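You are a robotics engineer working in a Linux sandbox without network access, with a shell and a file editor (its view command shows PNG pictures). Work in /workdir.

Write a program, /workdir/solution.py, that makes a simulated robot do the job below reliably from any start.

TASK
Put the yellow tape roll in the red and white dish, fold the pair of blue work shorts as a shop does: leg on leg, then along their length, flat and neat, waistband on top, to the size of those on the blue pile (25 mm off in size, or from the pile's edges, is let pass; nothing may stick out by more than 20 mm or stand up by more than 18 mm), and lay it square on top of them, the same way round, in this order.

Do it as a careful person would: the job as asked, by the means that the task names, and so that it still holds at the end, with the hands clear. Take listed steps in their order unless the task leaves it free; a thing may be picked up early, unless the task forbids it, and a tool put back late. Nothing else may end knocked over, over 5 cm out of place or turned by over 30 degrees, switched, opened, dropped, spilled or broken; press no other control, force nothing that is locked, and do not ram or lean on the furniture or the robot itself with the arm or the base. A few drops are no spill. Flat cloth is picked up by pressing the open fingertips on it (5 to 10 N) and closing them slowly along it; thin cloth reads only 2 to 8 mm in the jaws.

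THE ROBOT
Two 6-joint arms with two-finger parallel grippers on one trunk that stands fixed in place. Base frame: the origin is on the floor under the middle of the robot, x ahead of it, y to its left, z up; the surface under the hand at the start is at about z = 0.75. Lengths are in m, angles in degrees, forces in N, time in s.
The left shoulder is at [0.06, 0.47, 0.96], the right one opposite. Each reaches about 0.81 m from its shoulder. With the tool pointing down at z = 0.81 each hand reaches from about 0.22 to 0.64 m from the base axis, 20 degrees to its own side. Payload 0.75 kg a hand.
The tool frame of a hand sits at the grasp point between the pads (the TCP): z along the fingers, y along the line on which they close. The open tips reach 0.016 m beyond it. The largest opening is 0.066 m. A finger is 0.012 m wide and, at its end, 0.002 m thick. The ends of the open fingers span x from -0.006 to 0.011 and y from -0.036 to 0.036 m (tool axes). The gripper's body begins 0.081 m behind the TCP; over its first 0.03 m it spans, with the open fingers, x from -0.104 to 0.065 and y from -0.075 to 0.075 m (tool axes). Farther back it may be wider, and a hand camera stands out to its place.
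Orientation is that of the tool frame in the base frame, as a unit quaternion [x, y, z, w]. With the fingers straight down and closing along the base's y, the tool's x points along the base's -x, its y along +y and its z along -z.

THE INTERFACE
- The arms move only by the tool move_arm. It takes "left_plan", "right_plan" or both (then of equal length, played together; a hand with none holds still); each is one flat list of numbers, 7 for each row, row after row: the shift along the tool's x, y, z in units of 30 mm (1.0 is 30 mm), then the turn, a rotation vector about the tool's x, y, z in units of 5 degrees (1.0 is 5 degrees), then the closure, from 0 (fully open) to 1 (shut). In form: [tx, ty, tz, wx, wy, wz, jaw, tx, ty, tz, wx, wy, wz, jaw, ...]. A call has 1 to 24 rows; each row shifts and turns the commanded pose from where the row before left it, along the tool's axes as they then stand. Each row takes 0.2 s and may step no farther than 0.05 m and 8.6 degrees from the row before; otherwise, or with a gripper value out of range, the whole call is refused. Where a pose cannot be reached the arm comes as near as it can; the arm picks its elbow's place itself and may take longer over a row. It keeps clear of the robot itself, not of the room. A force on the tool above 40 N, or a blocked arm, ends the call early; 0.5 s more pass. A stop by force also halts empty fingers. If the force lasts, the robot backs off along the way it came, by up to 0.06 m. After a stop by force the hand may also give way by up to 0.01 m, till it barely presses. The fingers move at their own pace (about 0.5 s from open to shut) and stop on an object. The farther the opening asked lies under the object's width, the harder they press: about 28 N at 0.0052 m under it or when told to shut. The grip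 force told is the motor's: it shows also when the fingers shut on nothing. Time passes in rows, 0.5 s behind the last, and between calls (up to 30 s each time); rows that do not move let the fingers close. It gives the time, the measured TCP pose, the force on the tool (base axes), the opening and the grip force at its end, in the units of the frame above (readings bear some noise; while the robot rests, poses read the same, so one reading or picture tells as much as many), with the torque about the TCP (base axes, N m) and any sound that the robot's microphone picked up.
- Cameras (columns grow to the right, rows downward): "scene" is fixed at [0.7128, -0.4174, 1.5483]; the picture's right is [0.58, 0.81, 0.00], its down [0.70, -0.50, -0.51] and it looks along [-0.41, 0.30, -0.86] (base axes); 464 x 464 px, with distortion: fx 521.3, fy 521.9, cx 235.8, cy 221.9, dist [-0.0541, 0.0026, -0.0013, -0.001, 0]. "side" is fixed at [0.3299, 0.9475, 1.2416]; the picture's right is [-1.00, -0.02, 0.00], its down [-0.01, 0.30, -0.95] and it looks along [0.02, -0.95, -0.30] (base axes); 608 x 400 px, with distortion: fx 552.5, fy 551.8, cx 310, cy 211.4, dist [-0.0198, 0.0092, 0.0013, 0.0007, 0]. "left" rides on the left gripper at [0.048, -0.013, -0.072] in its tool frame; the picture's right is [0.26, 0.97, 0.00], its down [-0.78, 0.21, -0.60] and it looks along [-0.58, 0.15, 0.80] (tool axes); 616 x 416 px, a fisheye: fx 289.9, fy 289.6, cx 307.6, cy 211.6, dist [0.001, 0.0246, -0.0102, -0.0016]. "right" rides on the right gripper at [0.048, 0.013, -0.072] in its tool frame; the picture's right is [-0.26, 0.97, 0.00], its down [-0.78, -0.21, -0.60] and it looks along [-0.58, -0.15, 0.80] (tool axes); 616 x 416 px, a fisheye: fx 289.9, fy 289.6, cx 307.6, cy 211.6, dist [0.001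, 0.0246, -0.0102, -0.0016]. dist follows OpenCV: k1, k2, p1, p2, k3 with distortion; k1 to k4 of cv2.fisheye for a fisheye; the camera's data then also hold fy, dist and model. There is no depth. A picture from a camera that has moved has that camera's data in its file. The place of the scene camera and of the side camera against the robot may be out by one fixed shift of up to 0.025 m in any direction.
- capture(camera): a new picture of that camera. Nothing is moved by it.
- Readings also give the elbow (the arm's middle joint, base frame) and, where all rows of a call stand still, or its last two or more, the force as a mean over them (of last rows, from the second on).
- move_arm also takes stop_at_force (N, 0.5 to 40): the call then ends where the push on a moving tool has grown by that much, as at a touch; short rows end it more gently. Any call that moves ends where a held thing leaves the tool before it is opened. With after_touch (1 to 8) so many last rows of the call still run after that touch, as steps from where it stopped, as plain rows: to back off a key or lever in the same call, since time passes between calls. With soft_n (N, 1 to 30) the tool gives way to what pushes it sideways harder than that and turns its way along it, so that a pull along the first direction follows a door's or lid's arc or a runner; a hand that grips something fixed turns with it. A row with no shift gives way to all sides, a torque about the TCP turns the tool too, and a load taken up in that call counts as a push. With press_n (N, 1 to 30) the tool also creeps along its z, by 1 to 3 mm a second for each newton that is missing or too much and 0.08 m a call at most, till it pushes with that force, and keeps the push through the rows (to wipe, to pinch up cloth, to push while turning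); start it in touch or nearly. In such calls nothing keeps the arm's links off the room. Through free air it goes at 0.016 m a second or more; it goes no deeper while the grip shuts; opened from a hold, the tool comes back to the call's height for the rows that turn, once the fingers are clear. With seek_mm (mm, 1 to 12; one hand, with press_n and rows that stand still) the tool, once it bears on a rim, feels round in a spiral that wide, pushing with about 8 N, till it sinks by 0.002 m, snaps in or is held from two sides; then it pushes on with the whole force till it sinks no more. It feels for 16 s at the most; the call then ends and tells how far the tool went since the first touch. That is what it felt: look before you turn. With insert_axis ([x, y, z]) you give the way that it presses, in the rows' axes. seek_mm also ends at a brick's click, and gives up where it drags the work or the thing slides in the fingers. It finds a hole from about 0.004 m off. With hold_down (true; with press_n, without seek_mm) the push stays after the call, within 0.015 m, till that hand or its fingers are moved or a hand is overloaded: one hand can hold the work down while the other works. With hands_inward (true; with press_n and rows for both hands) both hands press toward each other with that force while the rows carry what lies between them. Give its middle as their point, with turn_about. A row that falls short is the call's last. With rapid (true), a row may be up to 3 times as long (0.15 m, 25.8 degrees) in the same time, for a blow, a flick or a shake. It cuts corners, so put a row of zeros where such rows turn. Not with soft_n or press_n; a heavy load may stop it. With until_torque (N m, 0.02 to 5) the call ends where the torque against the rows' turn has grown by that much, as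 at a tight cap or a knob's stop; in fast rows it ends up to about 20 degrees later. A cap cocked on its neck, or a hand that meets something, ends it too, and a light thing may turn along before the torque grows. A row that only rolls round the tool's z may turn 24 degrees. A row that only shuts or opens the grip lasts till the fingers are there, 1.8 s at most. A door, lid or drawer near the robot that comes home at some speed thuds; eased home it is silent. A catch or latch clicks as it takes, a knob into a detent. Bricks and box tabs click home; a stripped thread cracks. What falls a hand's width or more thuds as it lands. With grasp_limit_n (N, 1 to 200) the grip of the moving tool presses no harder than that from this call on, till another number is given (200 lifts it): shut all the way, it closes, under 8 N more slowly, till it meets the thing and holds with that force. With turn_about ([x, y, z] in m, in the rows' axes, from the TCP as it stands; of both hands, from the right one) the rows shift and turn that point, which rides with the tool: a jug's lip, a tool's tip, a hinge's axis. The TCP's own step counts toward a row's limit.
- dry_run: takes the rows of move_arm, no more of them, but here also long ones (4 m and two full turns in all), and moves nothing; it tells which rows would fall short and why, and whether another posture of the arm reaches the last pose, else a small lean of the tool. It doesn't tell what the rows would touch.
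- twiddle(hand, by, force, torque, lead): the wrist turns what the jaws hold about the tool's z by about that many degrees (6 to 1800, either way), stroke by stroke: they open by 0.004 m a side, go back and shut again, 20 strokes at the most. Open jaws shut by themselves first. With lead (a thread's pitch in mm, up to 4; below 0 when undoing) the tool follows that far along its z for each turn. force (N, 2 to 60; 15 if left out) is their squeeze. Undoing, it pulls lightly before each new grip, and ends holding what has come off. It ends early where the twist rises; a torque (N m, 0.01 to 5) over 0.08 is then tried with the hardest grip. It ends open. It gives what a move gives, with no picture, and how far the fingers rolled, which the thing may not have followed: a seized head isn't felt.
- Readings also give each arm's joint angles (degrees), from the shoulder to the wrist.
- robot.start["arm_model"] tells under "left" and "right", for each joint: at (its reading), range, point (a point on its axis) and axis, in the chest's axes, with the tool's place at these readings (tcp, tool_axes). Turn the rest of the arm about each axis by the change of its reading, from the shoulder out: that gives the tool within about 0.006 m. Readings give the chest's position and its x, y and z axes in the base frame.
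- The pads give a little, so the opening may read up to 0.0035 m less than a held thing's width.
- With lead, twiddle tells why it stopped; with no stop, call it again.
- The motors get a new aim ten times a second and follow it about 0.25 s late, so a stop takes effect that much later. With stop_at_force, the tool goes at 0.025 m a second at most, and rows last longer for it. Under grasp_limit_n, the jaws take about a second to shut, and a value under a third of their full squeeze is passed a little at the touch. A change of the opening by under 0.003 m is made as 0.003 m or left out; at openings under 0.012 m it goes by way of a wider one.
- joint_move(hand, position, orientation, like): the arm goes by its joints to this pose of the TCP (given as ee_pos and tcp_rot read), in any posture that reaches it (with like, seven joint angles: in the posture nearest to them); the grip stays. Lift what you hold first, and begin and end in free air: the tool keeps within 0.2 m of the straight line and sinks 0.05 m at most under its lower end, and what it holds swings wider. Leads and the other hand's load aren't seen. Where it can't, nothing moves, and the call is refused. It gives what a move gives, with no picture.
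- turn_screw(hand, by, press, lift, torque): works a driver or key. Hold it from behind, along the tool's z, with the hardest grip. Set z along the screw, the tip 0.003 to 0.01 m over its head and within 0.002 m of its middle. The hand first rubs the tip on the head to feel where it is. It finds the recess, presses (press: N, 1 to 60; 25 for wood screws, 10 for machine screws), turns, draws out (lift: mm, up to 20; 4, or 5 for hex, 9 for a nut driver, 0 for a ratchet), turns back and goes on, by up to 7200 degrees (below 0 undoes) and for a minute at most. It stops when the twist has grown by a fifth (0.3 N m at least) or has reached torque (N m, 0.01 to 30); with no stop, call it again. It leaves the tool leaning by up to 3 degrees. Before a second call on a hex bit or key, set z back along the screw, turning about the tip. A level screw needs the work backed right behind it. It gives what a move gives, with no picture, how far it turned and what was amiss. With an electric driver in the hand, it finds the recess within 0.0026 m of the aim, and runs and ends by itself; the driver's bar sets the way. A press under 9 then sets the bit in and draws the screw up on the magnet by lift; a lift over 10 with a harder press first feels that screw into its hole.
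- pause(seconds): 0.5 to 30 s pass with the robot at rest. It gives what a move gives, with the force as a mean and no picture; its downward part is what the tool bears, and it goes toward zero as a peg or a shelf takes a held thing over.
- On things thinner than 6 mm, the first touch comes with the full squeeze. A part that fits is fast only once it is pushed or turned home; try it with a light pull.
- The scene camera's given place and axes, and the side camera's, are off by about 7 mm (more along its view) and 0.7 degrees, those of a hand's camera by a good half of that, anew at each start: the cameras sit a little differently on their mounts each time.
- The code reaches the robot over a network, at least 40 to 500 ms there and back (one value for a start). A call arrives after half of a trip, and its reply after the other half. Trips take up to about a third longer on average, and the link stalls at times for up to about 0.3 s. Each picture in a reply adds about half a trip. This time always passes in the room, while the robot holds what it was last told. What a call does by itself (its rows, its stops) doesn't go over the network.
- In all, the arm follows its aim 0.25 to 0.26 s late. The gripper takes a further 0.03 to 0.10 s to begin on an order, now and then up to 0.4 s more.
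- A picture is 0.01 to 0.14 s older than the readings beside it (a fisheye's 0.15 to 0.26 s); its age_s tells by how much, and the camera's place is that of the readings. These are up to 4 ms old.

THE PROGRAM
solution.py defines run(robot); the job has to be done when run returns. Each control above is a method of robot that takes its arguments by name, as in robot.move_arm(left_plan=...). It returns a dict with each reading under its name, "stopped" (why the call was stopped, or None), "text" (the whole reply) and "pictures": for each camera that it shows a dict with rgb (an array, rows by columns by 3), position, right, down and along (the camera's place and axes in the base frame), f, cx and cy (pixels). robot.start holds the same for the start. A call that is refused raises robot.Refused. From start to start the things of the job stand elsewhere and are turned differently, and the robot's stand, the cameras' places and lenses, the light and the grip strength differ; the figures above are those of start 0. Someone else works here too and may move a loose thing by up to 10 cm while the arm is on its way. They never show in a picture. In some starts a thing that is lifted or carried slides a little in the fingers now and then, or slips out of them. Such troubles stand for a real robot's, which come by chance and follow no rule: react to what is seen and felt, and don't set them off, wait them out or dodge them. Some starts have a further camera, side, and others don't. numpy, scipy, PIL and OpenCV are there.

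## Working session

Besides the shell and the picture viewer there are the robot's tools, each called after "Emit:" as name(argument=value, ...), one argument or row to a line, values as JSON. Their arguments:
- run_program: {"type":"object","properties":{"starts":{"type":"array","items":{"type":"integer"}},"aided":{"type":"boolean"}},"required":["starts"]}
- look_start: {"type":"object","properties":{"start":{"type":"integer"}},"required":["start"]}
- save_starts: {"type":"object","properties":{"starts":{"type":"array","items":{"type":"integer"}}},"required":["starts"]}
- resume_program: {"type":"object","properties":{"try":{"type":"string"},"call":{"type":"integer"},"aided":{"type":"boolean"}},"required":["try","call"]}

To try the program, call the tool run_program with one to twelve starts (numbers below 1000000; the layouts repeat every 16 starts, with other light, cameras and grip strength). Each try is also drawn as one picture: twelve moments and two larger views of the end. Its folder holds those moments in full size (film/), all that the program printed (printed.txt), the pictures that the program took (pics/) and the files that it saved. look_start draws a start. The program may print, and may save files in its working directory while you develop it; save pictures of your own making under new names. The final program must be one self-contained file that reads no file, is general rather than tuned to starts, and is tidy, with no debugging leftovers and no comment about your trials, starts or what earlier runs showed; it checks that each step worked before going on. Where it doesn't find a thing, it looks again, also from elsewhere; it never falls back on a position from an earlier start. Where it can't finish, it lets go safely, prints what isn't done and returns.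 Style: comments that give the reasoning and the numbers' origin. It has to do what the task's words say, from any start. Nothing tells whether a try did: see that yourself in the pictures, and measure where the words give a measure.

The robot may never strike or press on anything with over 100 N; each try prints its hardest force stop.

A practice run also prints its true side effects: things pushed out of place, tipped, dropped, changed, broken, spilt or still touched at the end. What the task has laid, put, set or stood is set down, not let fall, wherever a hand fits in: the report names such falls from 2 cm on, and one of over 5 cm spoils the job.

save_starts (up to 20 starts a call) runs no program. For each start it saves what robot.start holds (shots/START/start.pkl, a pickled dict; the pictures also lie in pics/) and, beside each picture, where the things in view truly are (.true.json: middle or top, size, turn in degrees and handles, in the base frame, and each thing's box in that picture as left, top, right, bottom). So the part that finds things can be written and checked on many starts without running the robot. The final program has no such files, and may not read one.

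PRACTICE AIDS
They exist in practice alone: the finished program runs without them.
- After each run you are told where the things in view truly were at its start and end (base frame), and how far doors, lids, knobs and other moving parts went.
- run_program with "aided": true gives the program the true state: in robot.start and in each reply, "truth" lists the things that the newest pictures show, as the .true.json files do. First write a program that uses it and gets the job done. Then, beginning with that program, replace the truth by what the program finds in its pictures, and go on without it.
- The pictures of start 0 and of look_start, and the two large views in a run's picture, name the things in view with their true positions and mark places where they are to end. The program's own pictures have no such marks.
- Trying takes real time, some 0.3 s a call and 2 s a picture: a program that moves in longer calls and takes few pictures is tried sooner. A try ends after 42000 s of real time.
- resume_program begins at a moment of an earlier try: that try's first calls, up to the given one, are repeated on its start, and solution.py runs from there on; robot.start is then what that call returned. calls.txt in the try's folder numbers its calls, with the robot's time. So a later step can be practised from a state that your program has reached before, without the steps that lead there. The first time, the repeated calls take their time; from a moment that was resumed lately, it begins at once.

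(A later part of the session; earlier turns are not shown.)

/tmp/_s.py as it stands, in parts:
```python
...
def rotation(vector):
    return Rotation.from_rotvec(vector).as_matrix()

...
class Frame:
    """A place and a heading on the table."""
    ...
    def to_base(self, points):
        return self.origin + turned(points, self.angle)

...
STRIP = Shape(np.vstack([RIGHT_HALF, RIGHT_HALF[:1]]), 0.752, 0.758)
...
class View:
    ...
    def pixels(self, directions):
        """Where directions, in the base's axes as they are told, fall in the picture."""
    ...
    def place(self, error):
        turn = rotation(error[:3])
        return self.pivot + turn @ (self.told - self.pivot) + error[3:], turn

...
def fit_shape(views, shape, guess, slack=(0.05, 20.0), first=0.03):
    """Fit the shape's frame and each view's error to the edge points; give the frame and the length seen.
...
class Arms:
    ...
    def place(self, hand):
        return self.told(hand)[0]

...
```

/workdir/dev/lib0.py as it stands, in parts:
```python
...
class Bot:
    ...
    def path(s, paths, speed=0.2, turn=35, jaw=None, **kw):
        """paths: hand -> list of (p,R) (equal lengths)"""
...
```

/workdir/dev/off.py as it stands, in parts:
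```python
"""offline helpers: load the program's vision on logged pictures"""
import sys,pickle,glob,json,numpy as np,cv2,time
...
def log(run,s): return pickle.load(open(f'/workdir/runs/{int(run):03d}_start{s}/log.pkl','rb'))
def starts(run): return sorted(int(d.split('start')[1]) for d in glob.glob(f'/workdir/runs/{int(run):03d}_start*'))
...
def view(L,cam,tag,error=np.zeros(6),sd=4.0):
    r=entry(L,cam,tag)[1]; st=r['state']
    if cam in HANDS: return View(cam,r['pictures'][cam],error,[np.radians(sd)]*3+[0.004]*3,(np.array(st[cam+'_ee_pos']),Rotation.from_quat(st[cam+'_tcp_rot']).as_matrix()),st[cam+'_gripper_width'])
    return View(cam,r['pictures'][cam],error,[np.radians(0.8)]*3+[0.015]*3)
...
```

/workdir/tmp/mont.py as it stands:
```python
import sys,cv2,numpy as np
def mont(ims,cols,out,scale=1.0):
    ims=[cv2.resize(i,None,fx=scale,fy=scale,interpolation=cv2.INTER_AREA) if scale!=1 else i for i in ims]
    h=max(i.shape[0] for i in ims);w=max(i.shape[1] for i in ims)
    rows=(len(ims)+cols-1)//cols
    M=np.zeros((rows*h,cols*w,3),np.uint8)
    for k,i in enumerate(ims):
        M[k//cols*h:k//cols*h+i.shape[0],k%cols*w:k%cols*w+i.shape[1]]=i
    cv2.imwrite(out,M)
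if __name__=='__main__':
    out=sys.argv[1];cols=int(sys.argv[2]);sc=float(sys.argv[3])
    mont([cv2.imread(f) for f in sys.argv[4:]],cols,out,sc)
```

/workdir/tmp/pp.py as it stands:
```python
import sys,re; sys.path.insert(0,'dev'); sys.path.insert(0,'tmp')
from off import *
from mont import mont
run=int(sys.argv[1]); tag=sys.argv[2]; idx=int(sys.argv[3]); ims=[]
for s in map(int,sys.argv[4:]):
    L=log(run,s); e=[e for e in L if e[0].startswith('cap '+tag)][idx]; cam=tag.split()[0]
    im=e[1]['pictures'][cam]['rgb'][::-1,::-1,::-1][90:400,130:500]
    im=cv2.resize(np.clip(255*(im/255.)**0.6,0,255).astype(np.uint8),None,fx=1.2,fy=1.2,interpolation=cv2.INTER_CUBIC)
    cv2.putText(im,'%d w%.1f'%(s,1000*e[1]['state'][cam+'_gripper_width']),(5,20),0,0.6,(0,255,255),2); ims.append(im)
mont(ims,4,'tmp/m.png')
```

View /workdir/tmp/m.png

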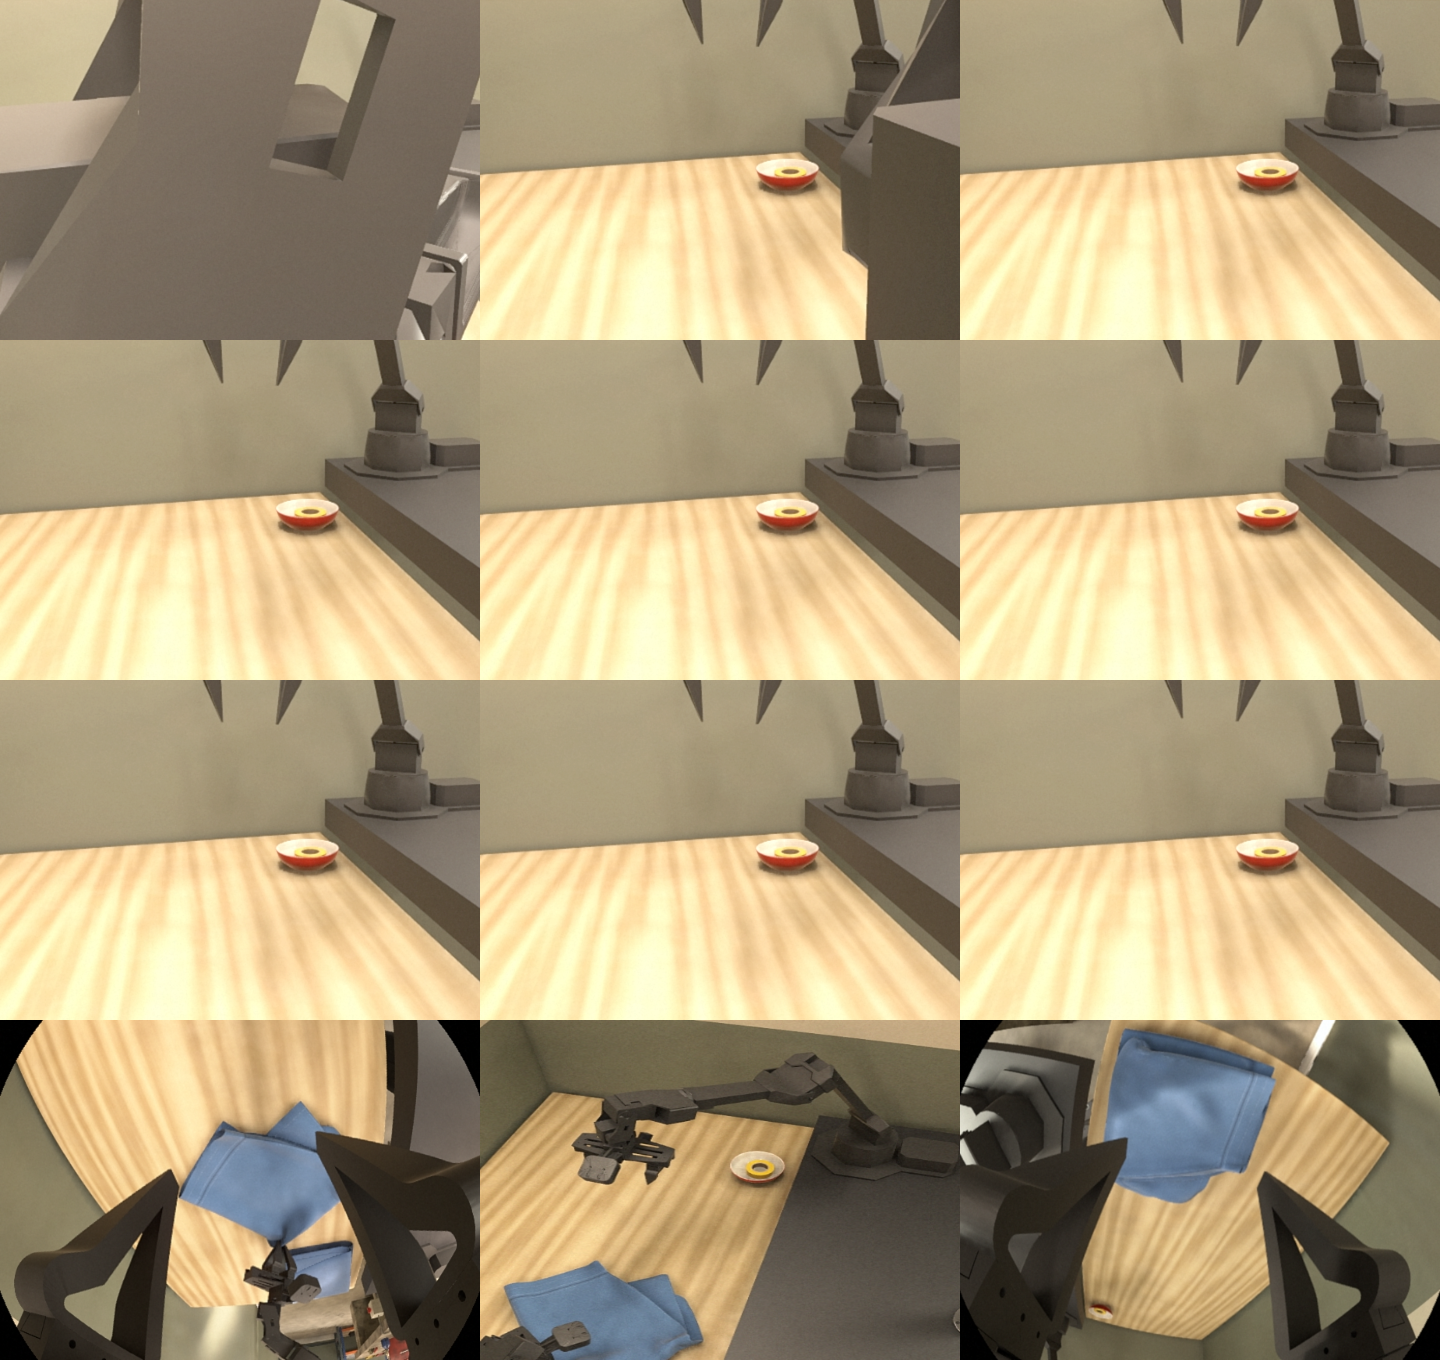

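```bash
cd /workdir; cat > tmp/tq.py <<'E'
import sys; sys.path.insert(0,'dev'); sys.path.insert(0,'tmp')
from off import *
from ev35 import mm
run=int(sys.argv[1])
for s in starts(run):
    L=log(run,s); i=[k for k,e in enumerate(L) if e[0]=='strip'][0]; st=L[i][1]; strip=Frame(st['origin'],st['angle'])
    out=[]
    for e in L[i+1:]:
        if e[0].startswith('cap'): break
        r=e[1]
        if 'right_plan' not in r['_plans']: continue
        A=Rotation.from_quat(r['right_tcp_rot']).as_matrix(); t=np.array(r['right_torque'])@A
        tw=st['_state']['twists']['right'][-1][1]; B=rotation(tw)@A
        out.append('%s tq%+.2f tilt%+.1f z%d Fz%d w%.1f'%(e[0].split()[1][:5],t[0],np.degrees(np.arcsin(B[2,1])),1000*r['right_ee_pos'][2],r['right_contact_force'][2],1000*r['right_gripper_width']))
    print(s,'L%d'%(s%16),' | '.join(out))
E
python3 tmp/tq.py 53
```

```text
101 L5 appro tq-0.29 tilt-1.1 z787 Fz1 w65.6 | touch tq-0.37 tilt-2.0 z777 Fz8 w66.0 | touch tq-0.77 tilt-2.1 z776 Fz12 w66.0 | pinch tq-0.02 tilt-2.7 z776 Fz10 w6.8 | clamp tq-0.10 tilt-2.8 z776 Fz10 w6.8 | lift: tq+0.27 tilt-1.3 z802 Fz-5 w6.4
104 L8 appro tq-0.23 tilt-0.6 z789 Fz1 w65.5 | touch tq-0.25 tilt-1.2 z775 Fz3 w65.5 | touch tq-0.62 tilt-1.8 z771 Fz11 w65.8 | pinch tq+0.04 tilt-2.1 z771 Fz3 w21.6 | pinch tq-0.34 tilt-3.4 z772 Fz10 w6.4 | clamp tq-0.30 tilt-3.4 z772 Fz10 w6.4 | lift: tq+0.23 tilt-1.3 z799 Fz-6 w6.4
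118 L6 appro tq-0.28 tilt-0.4 z789 Fz2 w66.0 | touch tq+0.29 tilt-0.5 z795 Fz-1 w66.0 | touch tq-0.34 tilt+0.4 z782 Fz-2 w66.0 | touch tq-0.54 tilt-1.1 z768 Fz5 w66.0 | touch tq-0.76 tilt-1.3 z768 Fz12 w66.0 | pinch tq+0.17 tilt-2.0 z768 Fz10 w7.9 | clamp tq+0.13 tilt-2.0 z768 Fz10 w7.9 | lift: tq+0.36 tilt-0.4 z795 Fz-6 w7.2
125 L13 appro tq-0.24 tilt-0.6 z787 Fz1 w66.0 | touch tq+0.25 tilt-0.5 z793 Fz0 w66.0 | touch tq-0.25 tilt-1.4 z772 Fz3 w66.0 | touch tq-0.69 tilt-1.8 z770 Fz13 w66.0 | pinch tq+0.07 tilt-2.2 z769 Fz10 w7.9 | clamp tq+0.08 tilt-2.2 z769 Fz10 w7.9 | lift: tq+0.24 tilt-0.5 z795 Fz-5 w7.7
180 L4 appro tq-0.25 tilt-0.8 z788 Fz3 w65.7 | touch tq-0.63 tilt-1.4 z777 Fz9 w66.0 | touch tq-0.63 tilt-1.7 z777 Fz11 w66.0 | pinch tq+0.26 tilt-2.5 z776 Fz10 w9.7 | clamp tq+0.19 tilt-2.5 z776 Fz11 w9.7 | lift: tq+0.29 tilt-1.5 z806 Fz-5 w9.5
193 L1 appro tq-0.18 tilt-0.4 z788 Fz2 w65.9 | touch tq-0.26 tilt-1.5 z774 Fz3 w65.9 | touch tq-0.56 tilt-2.1 z769 Fz11 w65.9 | touch tq-0.52 tilt-2.1 z769 Fz12 w65.9 | pinch tq+0.24 tilt-2.2 z768 Fz9 w3.8 | clamp tq+0.25 tilt-2.2 z768 Fz10 w3.8 | lift: tq+0.23 tilt-0.5 z796 Fz-5 w3.8
196 L4 appro tq-0.25 tilt-1.2 z791 Fz2 w65.8 | touch tq-0.39 tilt-1.4 z777 Fz8 w66.1 | touch tq-0.72 tilt-1.6 z777 Fz12 w66.1 | pinch tq-0.36 tilt-2.2 z776 Fz12 w10.4 | clamp tq-0.34 tilt-2.4 z776 Fz12 w10.1 | lift: tq+0.30 tilt-1.4 z810 Fz-4 w9.3
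203 L11 appro tq-0.25 tilt-0.8 z789 Fz3 w66.0 | touch tq-0.23 tilt-1.3 z774 Fz3 w66.0 | touch tq-0.63 tilt-1.7 z771 Fz10 w66.0 | pinch tq+0.13 tilt-2.8 z771 Fz12 w7.0 | clamp tq+0.10 tilt-2.8 z771 Fz11 w7.0 | lift: tq+0.27 tilt-1.5 z799 Fz-5 w6.2
212 L4 appro tq-0.26 tilt-1.1 z792 Fz2 w66.0 | touch tq-0.24 tilt-1.0 z787 Fz3 w66.0 | touch tq-0.16 tilt-1.7 z777 Fz7 w66.0 | touch tq-0.71 tilt-1.7 z777 Fz10 w66.0 | pinch tq-0.29 tilt-2.6 z777 Fz13 w9.5 | clamp tq-0.22 tilt-2.6 z777 Fz13 w9.5 | lift: tq+0.28 tilt-1.4 z804 Fz-6 w7.9
228 L4 appro tq-0.28 tilt-0.6 z791 Fz2 w65.7 | touch tq-0.40 tilt-1.9 z778 Fz5 w65.7 | touch tq-0.69 tilt-2.2 z777 Fz12 w66.1 | pinch tq+0.18 tilt-2.7 z775 Fz11 w9.1 | clamp tq+0.13 tilt-2.7 z775 Fz12 w9.1 | lift: tq+0.29 tilt-1.6 z804 Fz-5 w8.7
244 L4 appro tq-0.28 tilt-1.0 z791 Fz3 w66.0 | touch tq-0.52 tilt-1.4 z777 Fz7 w66.0 | touch tq-0.72 tilt-1.7 z777 Fz11 w66.0 | pinch tq-0.42 tilt-2.5 z777 Fz12 w10.5 | clamp tq-0.39 tilt-2.5 z777 Fz13 w10.5 | lift: tq+0.24 tilt-1.4 z806 Fz-5 w9.6
260 L4 appro tq-0.29 tilt-0.5 z790 Fz2 w65.7 | touch tq-0.41 tilt-1.2 z777 Fz5 w65.7 | touch tq-0.68 tilt-1.8 z777 Fz11 w66.0 | pinch tq+0.21 tilt-2.5 z776 Fz11 w8.6 | clamp tq+0.24 tilt-2.5 z776 Fz10 w8.3 | lift: tq+0.29 tilt-1.1 z802 Fz-6 w8.3
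```

```bash
cd /workdir; python3 tmp/pp.py 53 'right pinched' 0 180 196 228 244 212 260 101 104 118 125 203 193
```

```text
(no output)
```

View /workdir/tmp/m.png

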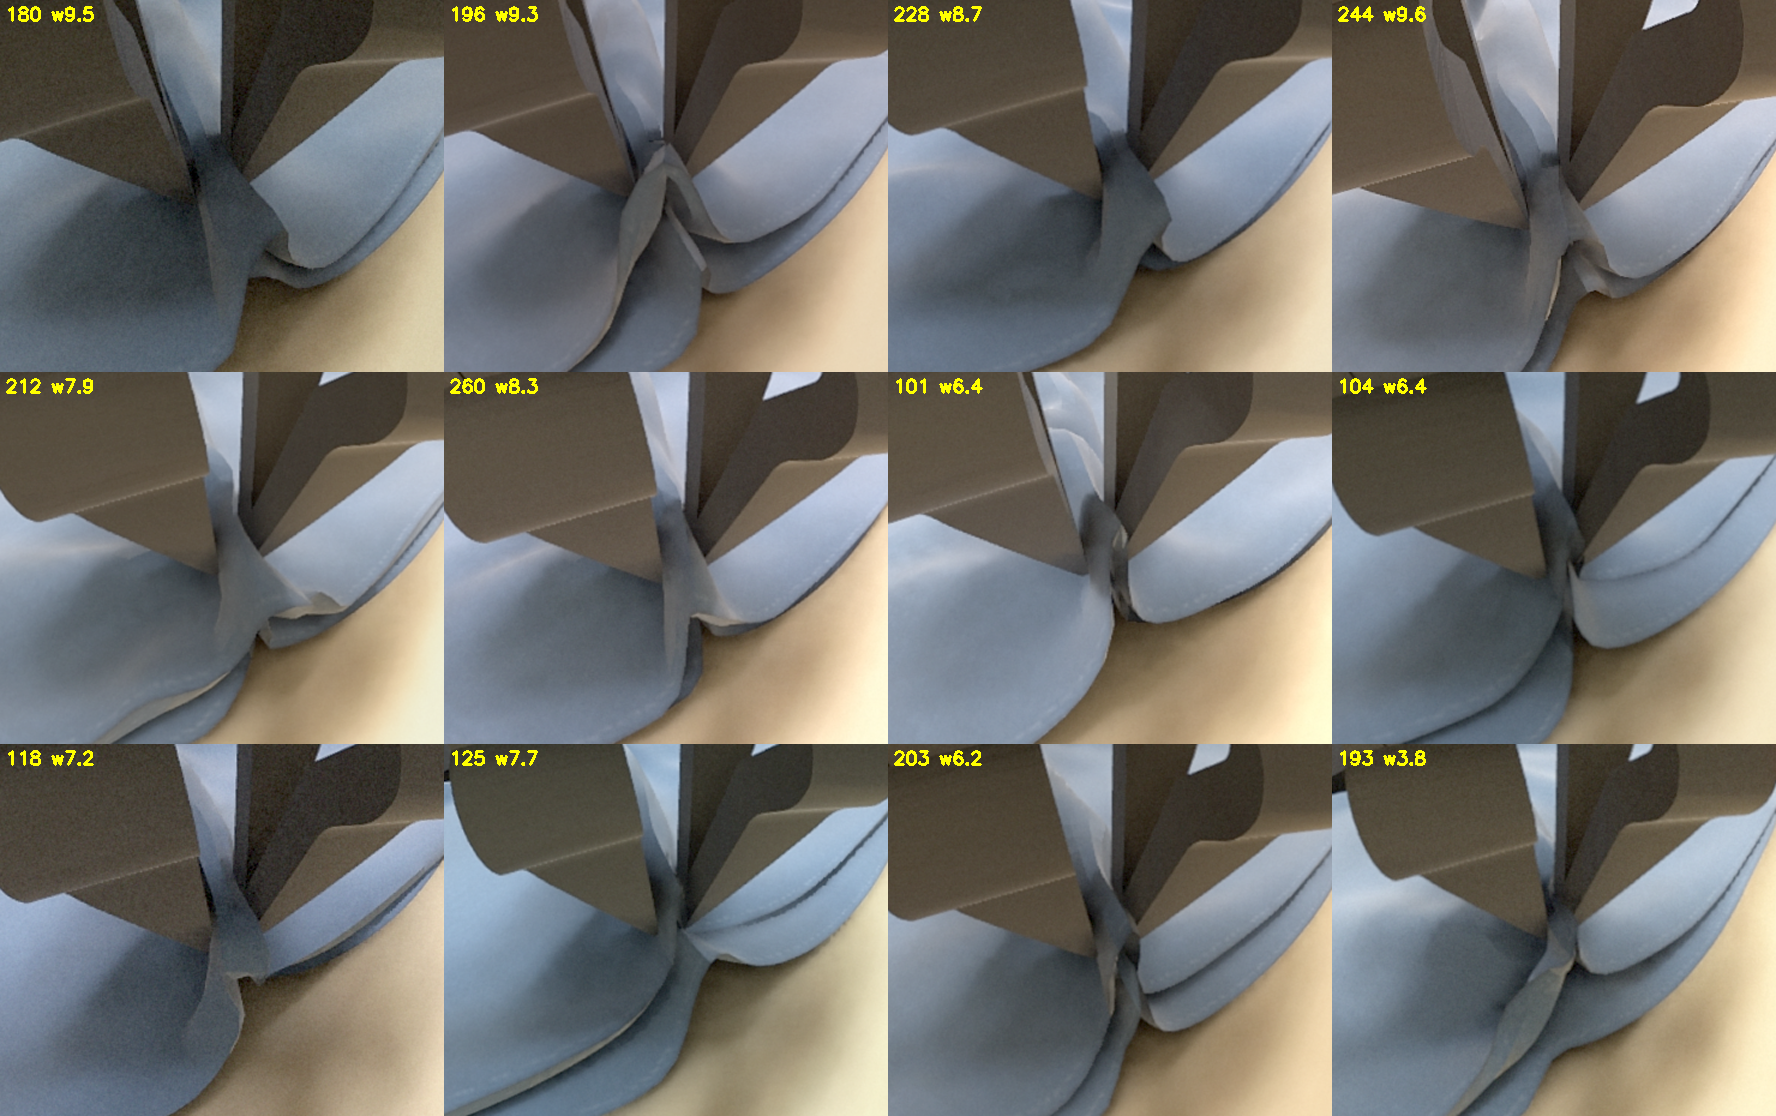

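```bash
cd /workdir; cat tmp/fin.py; python3 tmp/fin.py 53 | cut -c1-250; python3 tmp/ev52.py
```

```text
# usage: fin.py run : final state in the pile's frame (mm), heights along the way
import sys,re; sys.path.insert(0,'dev')
from off import *
run=int(sys.argv[1]); mm=lambda a:np.round(np.array(a)*1000).astype(int).tolist()
for s in starts(run):
    try: L=log(run,s)
    except Exception: print(s,'no log'); continue
    txt=open(f'runs/{run:03d}_start{s}/dbg.txt').read()
    S=[(e[0].split()[2].split(':')[0],o) for e in L if e[0].startswith('cap') for o in e[1].get('truth',[]) if o['name'].startswith('pair')]
    P=[o for o in truths(L,'folded pair of blue work shorts') if o['centre'][2]>0.77]
    fr=lambda o:Frame(np.array(o['centre'][:2])+turned([-0.139,0.1585],o['yaw']+90),o['yaw']+90)
    p0,p=fr(P[0]),fr(P[-1]); o=S[-1][1]
    m=re.findall(r"fit PILE guess .*? -> \[ *([\d.]+) +([\d.]+) *\] (-?[\d.]+) seen [\d.]+ left",txt)
    f=Frame(list(map(float,m[-1][:2])),float(m[-1][2]))
    var=re.search('variant(.*)',txt); 
    print('==',s,var.group(1) if var else '','pile moved',mm(np.array(P[-1]['centre'][:2])-P[0]['centre'][:2]),P[-1]['yaw']-P[0]['yaw'],'fit err',mm(p0.to_own(f.to_base((0.139,-0.158)))-(0.139,-0.158)),'%.1f'%(f.angle-p0.angle), 'FAILED '+txt.strip().split('\n')[-1] if 'Traceback' in txt else '')
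    own=lambda q:mm(np.r_[p.to_own(q[:2]),q[2]-0.782])
    print('   ext',[own(q) for q in o['corners']],'hemL,R',*[own(q) for q in o['own_corners'][:2]],'waistR,L',*[own(q) for q in o['own_corners'][2:]],'neck',own(o['neck']))
    seq=[]
    for t,o in S:
        if t in('released','find_strip'): x='%s %d/%d'%(t[:6],*mm([o['own_corners'][3][2]-0.75,o['top_z']-0.75]))
        elif t in('placed','end') or t.startswith('pat'): x='%s %d/%d'%(t,*mm([o['own_corners'][3][2]-0.782,o['top_z']-0.782]))
        else: continue
        if x not in seq: seq.append(x)
    print('   ',', '.join(seq))
== 101  pile moved [0, 0] 0.0 fit err [-5, 7] 0.2 
   ext [[205, -325, -25], [275, -18, 15], [25, -22, 13], [-3, -295, 2]] hemL,R [152, -326, -30] [205, -325, -25] waistR,L [294, -219, -8] [268, -189, 38] neck [277, -21, 6]
    find_s 18/31, end 38/38
== 104  pile moved [0, 0] 0.0 fit err [14, 4] -1.2 
   ext [[276, -5, 3], [-4, 2, 11], [-6, -256, 8], [217, -278, 2]] hemL,R [187, -291, 3] [217, -278, 2] waistR,L [273, -202, 4] [260, -188, 18] neck [276, -5, 3]
    find_s 18/48, end 18/24
== 118  pile moved [0, 0] 0.0 fit err [3, 1] -0.4 
   ext [[175, -311, 1], [270, 4, 5], [6, 4, 20], [-7, -268, 6]] hemL,R [176, -307, 13] [197, -290, 9] waistR,L [278, -172, 4] [254, -205, 3] neck [271, -14, 15]
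    find_s 1/28, end 3/25
== 125  pile moved [0, 0] 0.0 fit err [1, 0] 0.1 
   ext [[199, -306, 5], [276, 1, 3], [7, 11, 17], [-12, -258, 11]] hemL,R [177, -301, 3] [199, -306, 5] waistR,L [279, -187, 5] [258, -197, 14] neck [274, -3, 11]
    find_s 21/44, end 14/24
== 180  pile moved [0, 0] 0.0 fit err [2, 2] 0.3 
   ext [[275, -225, -31], [302, -26, 1], [14, -19, 8], [64, -326, -7]] hemL,R [109, -333, -31] [275, -225, -31] waistR,L [318, -109, -24] [190, -288, 13] neck [264, -108, 14]
    find_s 19/25, end 13/35
== 193  pile moved [0, 0] 0.0 fit err [7, -4] -0.2 
   ext [[269, -17, 8], [-6, -11, 15], [-13, -278, 9], [211, -286, 7]] hemL,R [168, -312, 11] [211, -286, 7] waistR,L [259, -209, 4] [257, -207, 14] neck [269, -17, 8]
    find_s 16/38, end 14/27
== 196  pile moved [0, 0] 0.0 fit err [1, 4] -0.1 
   ext [[298, -22, 5], [15, -11, 17], [-49, -258, -19], [240, -260, -12]] hemL,R [106, -319, -31] [252, -247, -30] waistR,L [318, -107, -17] [178, -285, 15] neck [259, -108, 13]
    find_s 19/28, end 15/43
== 203  pile moved [-1, 1] 1.0 fit err [6, 2] 0.0 
   ext [[274, -1, 11], [4, 0, 17], [0, -273, 1], [214, -294, 0]] hemL,R [192, -307, 0] [214, -294, 0] waistR,L [276, -195, 3] [268, -197, 13] neck [274, -1, 11]
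    find_s 18/39, end 13/24
== 212  pile moved [0, 0] 0.0 fit err [4, 1] 0.1 
   ext [[216, -304, 8], [272, 12, 7], [7, -15, 16], [26, -300, 1]] hemL,R [186, -325, -6] [216, -304, 8] waistR,L [292, -174, 1] [282, -184, 10] neck [271, 8, 17]
    find_s 15/35, end 10/25
== 228  pile moved [-9, 6] 2.0 fit err [9, 3] 0.2 
   ext [[282, -215, -25], [283, -2, 3], [12, -6, 13], [41, -291, 24]] hemL,R [133, -327, -6] [282, -215, -25] waistR,L [288, -143, -14] [236, -234, 13] neck [275, -44, 14]
    find_s 13/23, end 13/45
== 244  pile moved [0, 0] 0.0 fit err [0, 2] -0.1 
   ext [[230, -296, -2], [270, 24, 3], [10, -11, 10], [19, -280, 17]] hemL,R [197, -313, -8] [230, -296, -2] waistR,L [292, -159, 1] [288, -174, 9] neck [270, 20, 11]
    find_s 18/32, end 9/23
== 260  pile moved [0, 0] 0.0 fit err [4, 4] 0.1 
   ext [[195, -313, 5], [273, 11, 10], [15, -5, 15], [14, -295, -4]] hemL,R [174, -327, -13] [195, -313, 5] waistR,L [295, -170, 2] [278, -194, 9] neck [274, 1, 14]
    find_s 17/25, end 9/25
192 L0 drag 0 mid [119, -138] hem [156, -323, -4] [189, -311, 5] waist [274, -193, 4] [264, -209, 13] neck [278, -14, 16]
193 L1 drag 49 mid [166, -173] hem [205, -327, -31] [242, -325, -30] waist [303, -240, -29] [297, -255, -12] neck [327, -65, -2]
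194 L2 drag 4 mid [135, -144] hem [184, -316, 1] [205, -329, -18] waist [296, -206, 0] [263, -195, 20] neck [280, -10, 3]
195 L3 drag 1 mid [120, -137] hem [166, -321, 1] [183, -311, 5] waist [291, -182, 3] [267, -202, 7] neck [277, -10, 14]
196 L4 drag 0 mid [136, -142] hem [143, -335, -26] [268, -212, -31] waist [316, -95, -31] [214, -269, 15] neck [221, -176, 13]
197 L5 drag 1 mid [122, -134] hem [165, -320, -8] [205, -306, 3] waist [278, -185, 5] [261, -188, 14] neck [267, 5, 10]
198 L6 drag 0 mid [131, -134] hem [191, -324, 6] [222, -306, -2] waist [279, -184, 3] [272, -191, 14] neck [272, 4, 15]
199 L7 drag 0 mid [124, -129] hem [170, -320, 1] [202, -302, 10] waist [279, -172, 3] [272, -187, 11] neck [270, 7, 14]
200 L8 drag 0 mid [120, -136] hem [175, -310, 3] [199, -304, 5] waist [283, -199, 4] [264, -199, 17] neck [276, -5, 8]
201 L9 drag 0 mid [121, -123] hem [189, -298, 1] [207, -287, 6] waist [282, -170, 4] [261, -193, 11] neck [272, 1, 18]
202 L10 drag 0 mid [115, -136] hem [173, -304, 2] [207, -300, 7] waist [263, -211, 5] [243, -215, 14] neck [276, -26, 19]
203 L11 drag 37 mid [132, -122] hem [184, -296, 1] [218, -289, 2] waist [280, -198, 2] [260, -197, 14] neck [288, -5, 10]
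```

```bash
cd /workdir; cat > tmp/so.py <<'E'
# top-down view of the strip (right camera) before the pinch
import sys; sys.path.insert(0,'dev'); sys.path.insert(0,'tmp')
from off import *
from mont import mont
run=int(sys.argv[1]); ims=[]
for s in map(int,sys.argv[2:]):
    L=log(run,s); st=[e for e in L if e[0]=='strip'][0][1]; strip=Frame(st['origin'],st['angle'])
    e=[e for e in L if e[0].startswith('cap right find_strip')][-1]; r=e[1]
    v=view(L,'right',e[0].split()[2],np.r_[r['twist'][0],0,0,0],1.0)
    fit_shape([v],STRIP,strip,slack=(0.001,0.1))
    us=np.arange(0.36,0.0,-0.0009); vs=np.arange(0.03,-0.35,-0.0009)
    U,V=np.meshgrid(us,vs,indexing='ij'); xy=strip.to_base(np.stack([U,V],-1).reshape(-1,2)).reshape(*U.shape,2)
    c,t=v.place(v.error); px=v.pixels((np.dstack([xy,np.full(U.shape,0.756)])-c)@t).astype(np.float32)
    im=cv2.remap(r['pictures']['right']['rgb'][...,::-1].copy(),px[...,0],px[...,1],cv2.INTER_CUBIC).astype(np.float32)
    g=im[...,0]; m=np.median(g[150:250,100:300]); im=np.clip((im/m-0.55)*300,0,255).astype(np.uint8)
    to=lambda q:(int((0.03-q[1])/0.0009),int((0.36-q[0])/0.0009))
    for q in ((0.181,-0.25),(0.247,-0.25),(0.172,-0.04),(0.238,-0.04)): cv2.circle(im,to(q),3,(0,0,255),-1)
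    cv2.putText(im,str(s),(3,18),0,0.6,(0,255,255),2); ims.append(im)
mont(ims,4,'tmp/m.png')
E
python3 tmp/so.py 53 180 196 228 244 212 260 101 104 118 125 203 193
```

```text
(no output)
```

View /workdir/tmp/m.png

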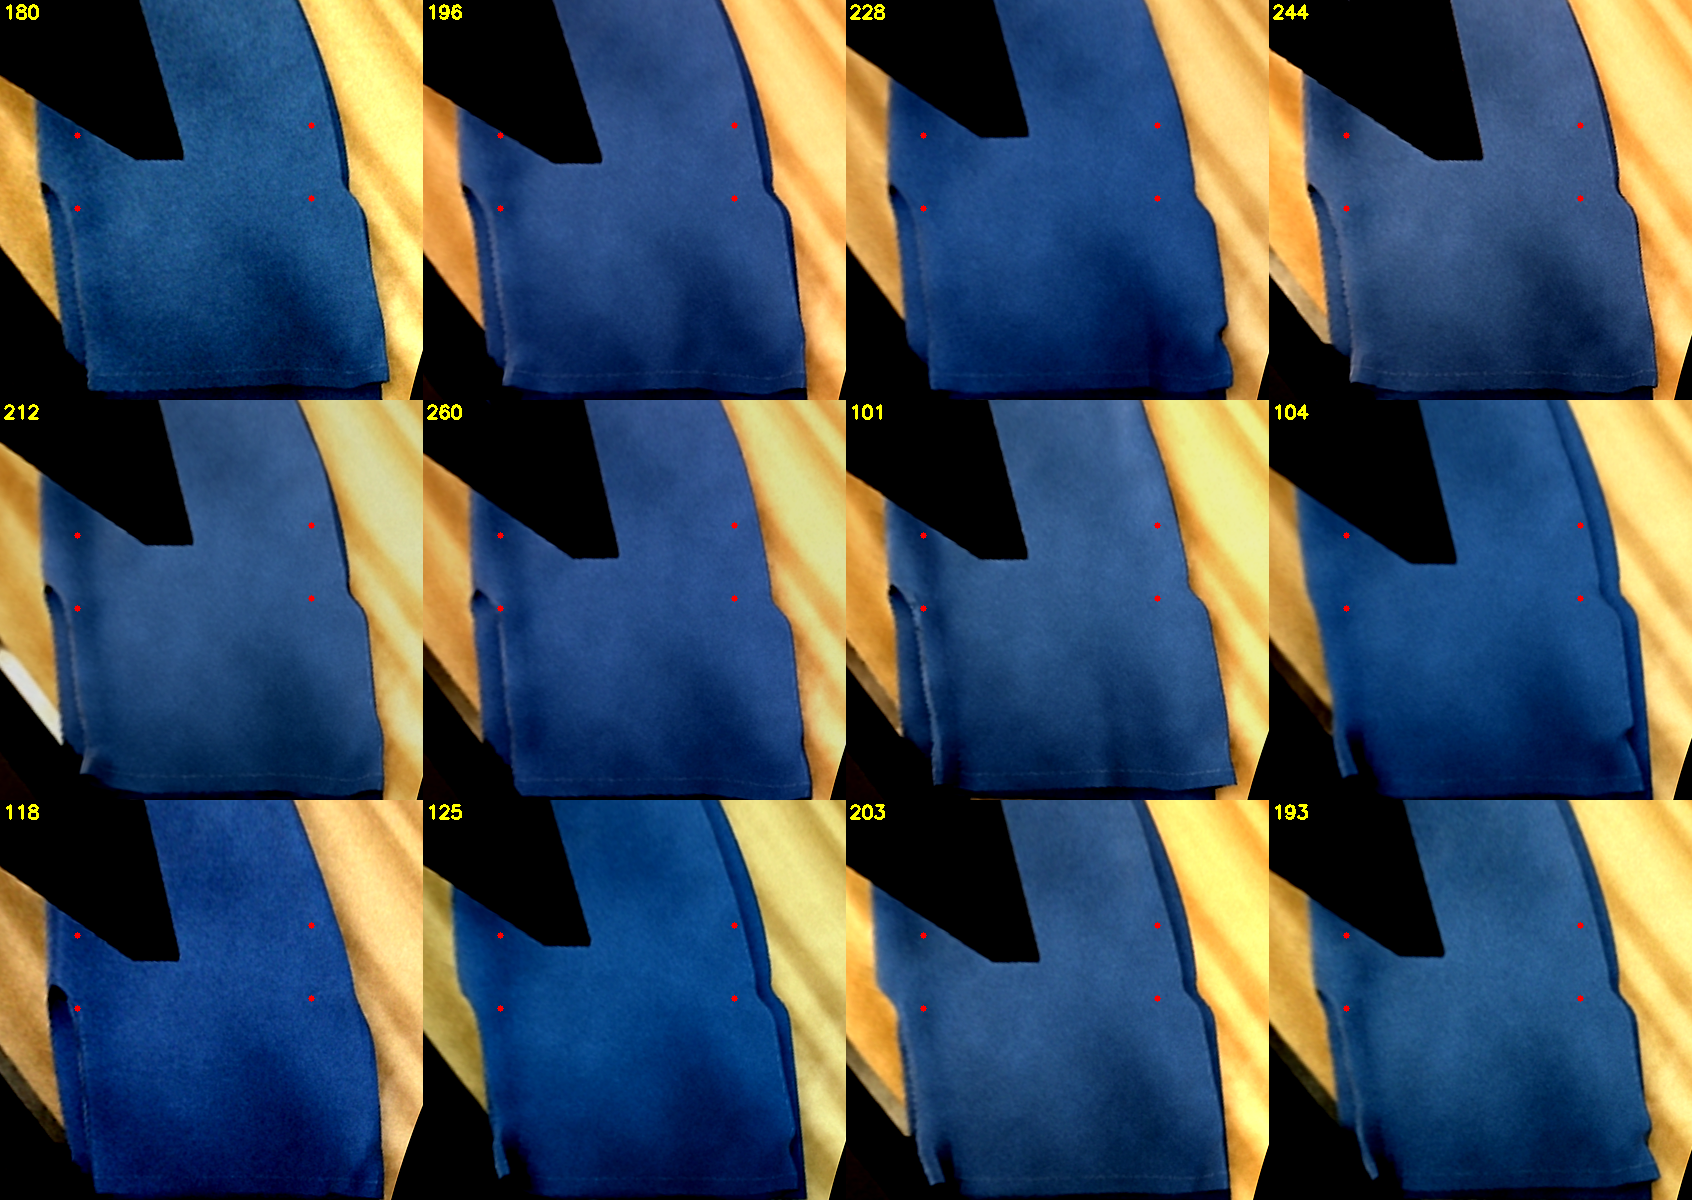

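```bash
cd /workdir; sed -e "s/right/left/g" -e "s/if e\[0\].startswith('cap'): break/if e[0].startswith('cap'): break/" tmp/tq.py > tmp/tql.py; python3 tmp/tql.py 53 | sed 's/ w6[56]\.[0-9]//g; s/touch/T/g' | cut -c1-330; grep -A22 "fit STRIP" runs/053_start193/dbg.txt | grep -v "cap " | cut -c1-150; grep -A42 "fit STRIP" runs/053_start193/dbg.txt | tail -22| grep -v "cap " | cut -c1-150
```

```text
101 L5 appro tq-0.08 tilt+0.0 z792 Fz3 | T tq-0.10 tilt+0.0 z785 Fz4 | T tq-0.04 tilt-0.2 z772 Fz7 | T tq+0.04 tilt-0.1 z772 Fz11 | pinch tq+0.11 tilt-0.6 z771 Fz10 w8.8 | clamp tq+0.15 tilt-0.6 z771 Fz11 w8.8 | lift: tq+0.12 tilt+0.5 z800 Fz-6 w8.8
104 L8 appro tq-0.10 tilt+1.3 z790 Fz4 | T tq-0.11 tilt+1.3 z786 Fz3 | T tq-0.07 tilt+1.0 z775 Fz10 | T tq-0.26 tilt+0.9 z775 Fz13 | pinch tq-0.26 tilt+0.6 z775 Fz3 w19.3 | pinch tq-0.23 tilt+0.4 z775 Fz12 w6.7 | clamp tq-0.23 tilt+0.4 z775 Fz10 w6.7 | lift: tq+0.10 tilt+1.4 z804 Fz-7 w6.4
118 L6 appro tq-0.08 tilt-0.6 z788 Fz3 | T tq+0.01 tilt-0.6 z786 Fz2 | T tq-0.06 tilt-0.9 z775 Fz5 | T tq-0.41 tilt-0.9 z771 Fz12 | pinch tq-0.18 tilt-1.3 z772 Fz11 w9.6 | clamp tq-0.16 tilt-1.2 z772 Fz11 w9.4 | lift: tq+0.17 tilt+0.0 z799 Fz-7 w8.9
125 L13 appro tq-0.11 tilt-0.1 z793 Fz3 | T tq-0.15 tilt-0.1 z785 Fz3 | T tq-0.17 tilt-0.2 z771 Fz6 | T tq-0.22 tilt-0.3 z770 Fz13 | pinch tq-0.10 tilt-0.6 z770 Fz12 w7.7 | clamp tq-0.08 tilt-0.6 z770 Fz12 w7.7 | lift: tq+0.10 tilt+0.6 z797 Fz-6 w7.5
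180 L4 appro tq-0.08 tilt+0.7 z788 Fz4 | T tq+0.05 tilt+0.8 z785 Fz-1 | T tq-0.17 tilt+0.3 z774 Fz7 | T tq-0.33 tilt+0.1 z772 Fz11 | pinch tq-0.10 tilt-0.3 z772 Fz10 w10.3 | clamp tq-0.24 tilt-0.1 z772 Fz10 w7.4 | lift: tq+0.09 tilt+1.4 z799 Fz-7 w7.3
193 L1 appro tq-0.07 tilt+1.3 z791 Fz2 | T tq-0.10 tilt+0.9 z784 Fz4 | T tq-0.01 tilt+1.0 z771 Fz6 | T tq-0.16 tilt+1.1 z770 Fz13 | T tq-0.13 tilt+1.1 z770 Fz11 | pinch tq-0.15 tilt+0.7 z771 Fz11 w7.8 | clamp tq-0.15 tilt+0.7 z771 Fz11 w7.8 | lift: tq+0.09 tilt+2.3 z799 Fz-7 w7.8
196 L4 appro tq-0.08 tilt+0.3 z790 Fz3 | T tq-0.11 tilt+0.4 z785 Fz3 | T tq-0.24 tilt+0.3 z774 Fz9 | T tq-0.26 tilt+0.3 z773 Fz13 | pinch tq-0.05 tilt+0.3 z772 Fz13 w11.3 | clamp tq-0.23 tilt+0.3 z772 Fz13 w11.3 | lift: tq+0.09 tilt+1.6 z802 Fz-7 w7.0
203 L11 appro tq-0.10 tilt+0.4 z789 Fz3 | T tq-0.13 tilt+0.4 z784 Fz5 | T tq-0.29 tilt+0.3 z772 Fz8 | T tq-0.40 tilt+0.4 z772 Fz13 | pinch tq-0.20 tilt-0.1 z772 Fz11 w8.2 | clamp tq-0.20 tilt-0.1 z772 Fz11 w8.2 | lift: tq+0.14 tilt+1.2 z799 Fz-7 w8.0
212 L4 appro tq-0.06 tilt+0.2 z791 Fz3 | T tq-0.09 tilt+0.2 z785 Fz3 | T tq-0.23 tilt+0.2 z773 Fz8 | T tq+0.00 tilt+0.2 z772 Fz13 | pinch tq-0.03 tilt+0.0 z772 Fz10 w10.8 | clamp tq+0.02 tilt+0.0 z772 Fz10 w10.7 | lift: tq+0.09 tilt+1.5 z800 Fz-7 w7.5
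228 L4 appro tq-0.06 tilt+0.1 z789 Fz3 | T tq+0.12 tilt+0.2 z785 Fz0 | T tq-0.11 tilt+0.1 z773 Fz5 | T tq+0.05 tilt+0.1 z772 Fz13 | pinch tq-0.11 tilt-0.4 z772 Fz10 w9.1 | clamp tq+0.07 tilt-0.4 z772 Fz11 w8.0 | lift: tq+0.07 tilt+1.0 z799 Fz-8 w6.8
244 L4 appro tq-0.08 tilt+0.4 z788 Fz4 | T tq+0.14 tilt+0.4 z786 Fz0 | T tq-0.14 tilt+0.2 z774 Fz5 | T tq-0.15 tilt+0.3 z773 Fz13 | pinch tq-0.11 tilt+0.2 z773 Fz11 w9.0 | clamp tq-0.09 tilt+0.2 z773 Fz10 w9.0 | lift: tq+0.10 tilt+1.5 z800 Fz-7 w7.7
260 L4 appro tq-0.05 tilt+0.3 z792 Fz4 | T tq-0.11 tilt+0.4 z784 Fz3 | T tq-0.14 tilt+0.3 z772 Fz7 | T tq-0.33 tilt+0.3 z772 Fz15 | pinch tq-0.24 tilt-0.0 z772 Fz13 w12.5 | clamp tq-0.24 tilt-0.0 z772 Fz13 w12.5 | lift: tq+0.17 tilt+1.4 z801 Fz-8 w7.3
    fit STRIP guess [ 0.111 -0.077] 49.5 -> [ 0.111 -0.085] 50.2 seen 1.34 left w=[ 2.3 -2.3 -2.1] dp=[1. 2. 5.] right w=[4.5 0.9 5. ] dp=[-1. -2.  2.
 88 t=113.6(950) approach:677 move L n=8 p=[0.275 0.052 0.791] d=[5 0 4] F=[ 1 -2  3] w=0.0659 g=0  
 88 t=113.6(950) approach:677 move R n=8 p=[ 0.434 -0.083  0.788] d=[-1  2  1] F=[-12 -11   2] w=0.0659 g=0  
 89 t=114.4(959) touch:667 settle L n=1 p=[0.269 0.053 0.785] d=[ 0  1 -2] F=[ 1 -2  4] w=0.0659 g=0  
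 90 t=115.4(971) touch:668 move L n=1 p=[0.269 0.052 0.772] d=[-1  0  0] F=[-1  5  6] w=0.0659 g=0  
 90 t=115.4(971) touch:668 move R n=1 p=[ 0.437 -0.081  0.774] d=[1 4 3] F=[2 3 4] w=0.0659 g=0  
 91 t=116.8(994) touch:671 grip L n=4 p=[0.269 0.052 0.771] d=[-1  0  0] F=[-3 10 13] w=0.0659 g=0 press_n=8 
 91 t=116.8(994) touch:671 grip R n=4 p=[ 0.439 -0.08   0.769] d=[ 3  6 -2] F=[ 2 -1 11] w=0.0659 g=0 press_n=8 
 92 t=118.2(1017) touch:671 grip L n=4 p=[0.269 0.052 0.771] d=[-1 -1  0] F=[-1  4 11] w=0.0659 g=0 press_n=8 
 92 t=118.2(1017) touch:671 grip R n=4 p=[ 0.439 -0.08   0.769] d=[3 6 0] F=[ 2  0 12] w=0.0659 g=0 press_n=8 
 93 t=121.8(1098) pinch:682 shut L n=3 p=[0.27  0.049 0.772] d=[ 1 -3  1] F=[-1  3 12] w=0.0078 g=23 press_n=8 
 93 t=121.8(1098) pinch:682 shut R n=3 p=[ 0.439 -0.08   0.768] d=[ 3  6 -1] F=[-8 -9  9] w=0.0038 g=20 press_n=8 
 94 t=122.6(1114) clamp:663 shut L n=1 p=[0.27  0.049 0.772] d=[ 1 -3  0] F=[-1  3 11] w=0.0078 g=22 grasp_limit_n=24 
 94 t=122.6(1114) clamp:663 shut R n=1 p=[ 0.439 -0.079  0.768] d=[3 6 0] F=[-8 -8 10] w=0.0038 g=20 grasp_limit_n=24 
 95 t=124.0(1138) lift:686 move L n=3 p=[0.271 0.049 0.799] d=[ 1  1 -2] F=[ 0  0 -8] w=0.0078 g=23  
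 95 t=124.0(1138) lift:686 move R n=3 p=[ 0.44  -0.074  0.797] d=[ 1  5 -2] F=[-4 -4 -6] w=0.0038 g=20  
 99 t=125.3(1159) touch:667 settle R n=1 p=[ 0.436 -0.082  0.79 ] d=[0 4 2] F=[14 14 -3] w=0.0038 g=20  
100 t=126.3(1175) touch:668 move R n=2 p=[ 0.438 -0.084  0.776] d=[2 2 4] F=[5 6 1] w=0.0038 g=20  
101 t=127.8(1199) touch:671 grip R n=4 p=[ 0.439 -0.083  0.768] d=[ 3  3 -3] F=[3 2 6] w=0.0038 g=20 press_n=8 
102 t=129.2(1223) touch:671 grip R n=4 p=[ 0.439 -0.081  0.768] d=[3 4 0] F=[ 0 -1 11] w=0.0038 g=20 press_n=8 
101 t=127.8(1199) touch:671 grip R n=4 p=[ 0.439 -0.083  0.768] d=[ 3  3 -3] F=[3 2 6] w=0.0038 g=20 press_n=8 
102 t=129.2(1223) touch:671 grip R n=4 p=[ 0.439 -0.081  0.768] d=[3 4 0] F=[ 0 -1 11] w=0.0038 g=20 press_n=8 
103 t=130.6(1246) pinch_fold:1075 grip R n=3 p=[ 0.44  -0.079  0.769] d=[4 6 1] F=[-5 -4 10] w=0.0652 g=0 press_n=8 
104 t=132.0(1267) approach:677 move R n=4 p=[ 0.441 -0.081  0.795] d=[5 4 8] F=[4 3 3] w=0.0657 g=0  
105 t=132.8(1279) touch:667 settle R n=1 p=[ 0.438 -0.084  0.791] d=[2 2 4] F=[8 7 0] w=0.0657 g=0  
106 t=133.8(1300) touch:668 move R n=2 p=[ 0.436 -0.084  0.769] d=[ 1  1 -2] F=[5 4 7] w=0.0658 g=1  
107 t=135.2(1325) touch:671 grip R n=4 p=[ 0.438 -0.083  0.769] d=[ 2  3 -2] F=[ 1 -1 14] w=0.0659 g=1 press_n=10 
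108 t=136.2(1338) touch:667 settle R n=2 p=[ 0.438 -0.083  0.8  ] d=[ 2  3 13] F=[-10  -9  -1] w=0.0657 g=0  
109 t=137.1(1346) touch:667 settle R n=1 p=[ 0.438 -0.083  0.791] d=[2 2 4] F=[5 5 3] w=0.0657 g=0  
110 t=138.1(1358) touch:668 move R n=2 p=[ 0.437 -0.085  0.769] d=[ 1  0 -3] F=[4 3 9] w=0.0658 g=0  
111 t=139.5(1375) touch:671 grip R n=4 p=[ 0.437 -0.085  0.768] d=[ 1  1 -3] F=[ 8  5 17] w=0.0659 g=1 press_n=10 
112 t=140.5(1388) touch:667 settle R n=2 p=[ 0.438 -0.084  0.8  ] d=[ 2  2 13] F=[-10  -9  -1] w=0.0657 g=0  
113 t=141.3(1398) touch:667 settle R n=1 p=[ 0.437 -0.085  0.788] d=[1 0 1] F=[8 7 1] w=0.0657 g=0  
114 t=142.3(1410) touch:668 move R n=2 p=[ 0.438 -0.085  0.77 ] d=[ 2  1 -1] F=[4 4 4] w=0.0657 g=0  
115 t=143.7(1427) touch:671 grip R n=4 p=[ 0.439 -0.083  0.768] d=[ 3  3 -3] F=[ 8  4 14] w=0.0657 g=0 press_n=10 
116 t=146.8(1475) pinch:682 shut R n=3 p=[ 0.439 -0.081  0.768] d=[3 5 0] F=[ 0  0 12] w=0.0070 g=26 press_n=10 
117 t=147.6(1490) clamp:663 shut R n=1 p=[ 0.439 -0.081  0.768] d=[3 5 0] F=[ 7  5 15] w=0.0070 g=27 grasp_limit_n=24 
118 t=148.8(1513) lift:686 move R n=3 p=[ 0.437 -0.08   0.797] d=[-1  1 -1] F=[-3 -2 -6] w=0.0069 g=26  
122 t=150.7(1549) carry:1106 move L n=4 p=[0.296 0.075 0.919] d=[-2 -2 -1] F=[ 0  0 -6] w=0.0077 g=22  
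```

Emit:
save_starts(
  starts=[180,196,212,228,244,260,276,292,308,324,340,356],
)

```text
shots/180: start.pkl, pics/000_scene.true.json, pics/000_right.true.json, pics/000_left.true.json, pics/000_side.true.json
shots/196: start.pkl, pics/000_scene.true.json, pics/000_right.true.json, pics/000_left.true.json, pics/000_side.true.json
shots/212: start.pkl, pics/000_scene.true.json, pics/000_right.true.json, pics/000_left.true.json, pics/000_side.true.json
shots/228: start.pkl, pics/000_scene.true.json, pics/000_right.true.json, pics/000_left.true.json, pics/000_side.true.json
shots/244: start.pkl, pics/000_scene.true.json, pics/000_right.true.json, pics/000_left.true.json, pics/000_side.true.json
shots/260: start.pkl, pics/000_scene.true.json, pics/000_right.true.json, pics/000_left.true.json, pics/000_side.true.json
shots/276: start.pkl, pics/000_scene.true.json, pics/000_right.true.json, pics/000_left.true.json, pics/000_side.true.json
shots/292: start.pkl, pics/000_scene.true.json, pics/000_right.true.json, pics/000_left.true.json, pics/000_side.true.json
shots/308: start.pkl, pics/000_scene.true.json, pics/000_right.true.json, pics/000_left.true.json, pics/000_side.true.json
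shots/324: start.pkl, pics/000_scene.true.json, pics/000_right.true.json, pics/000_left.true.json, pics/000_side.true.json
shots/340: start.pkl, pics/000_scene.true.json, pics/000_right.true.json, pics/000_left.true.json, pics/000_side.true.json
shots/356: start.pkl, pics/000_scene.true.json, pics/000_right.true.json, pics/000_left.true.json, pics/000_side.true.json
```

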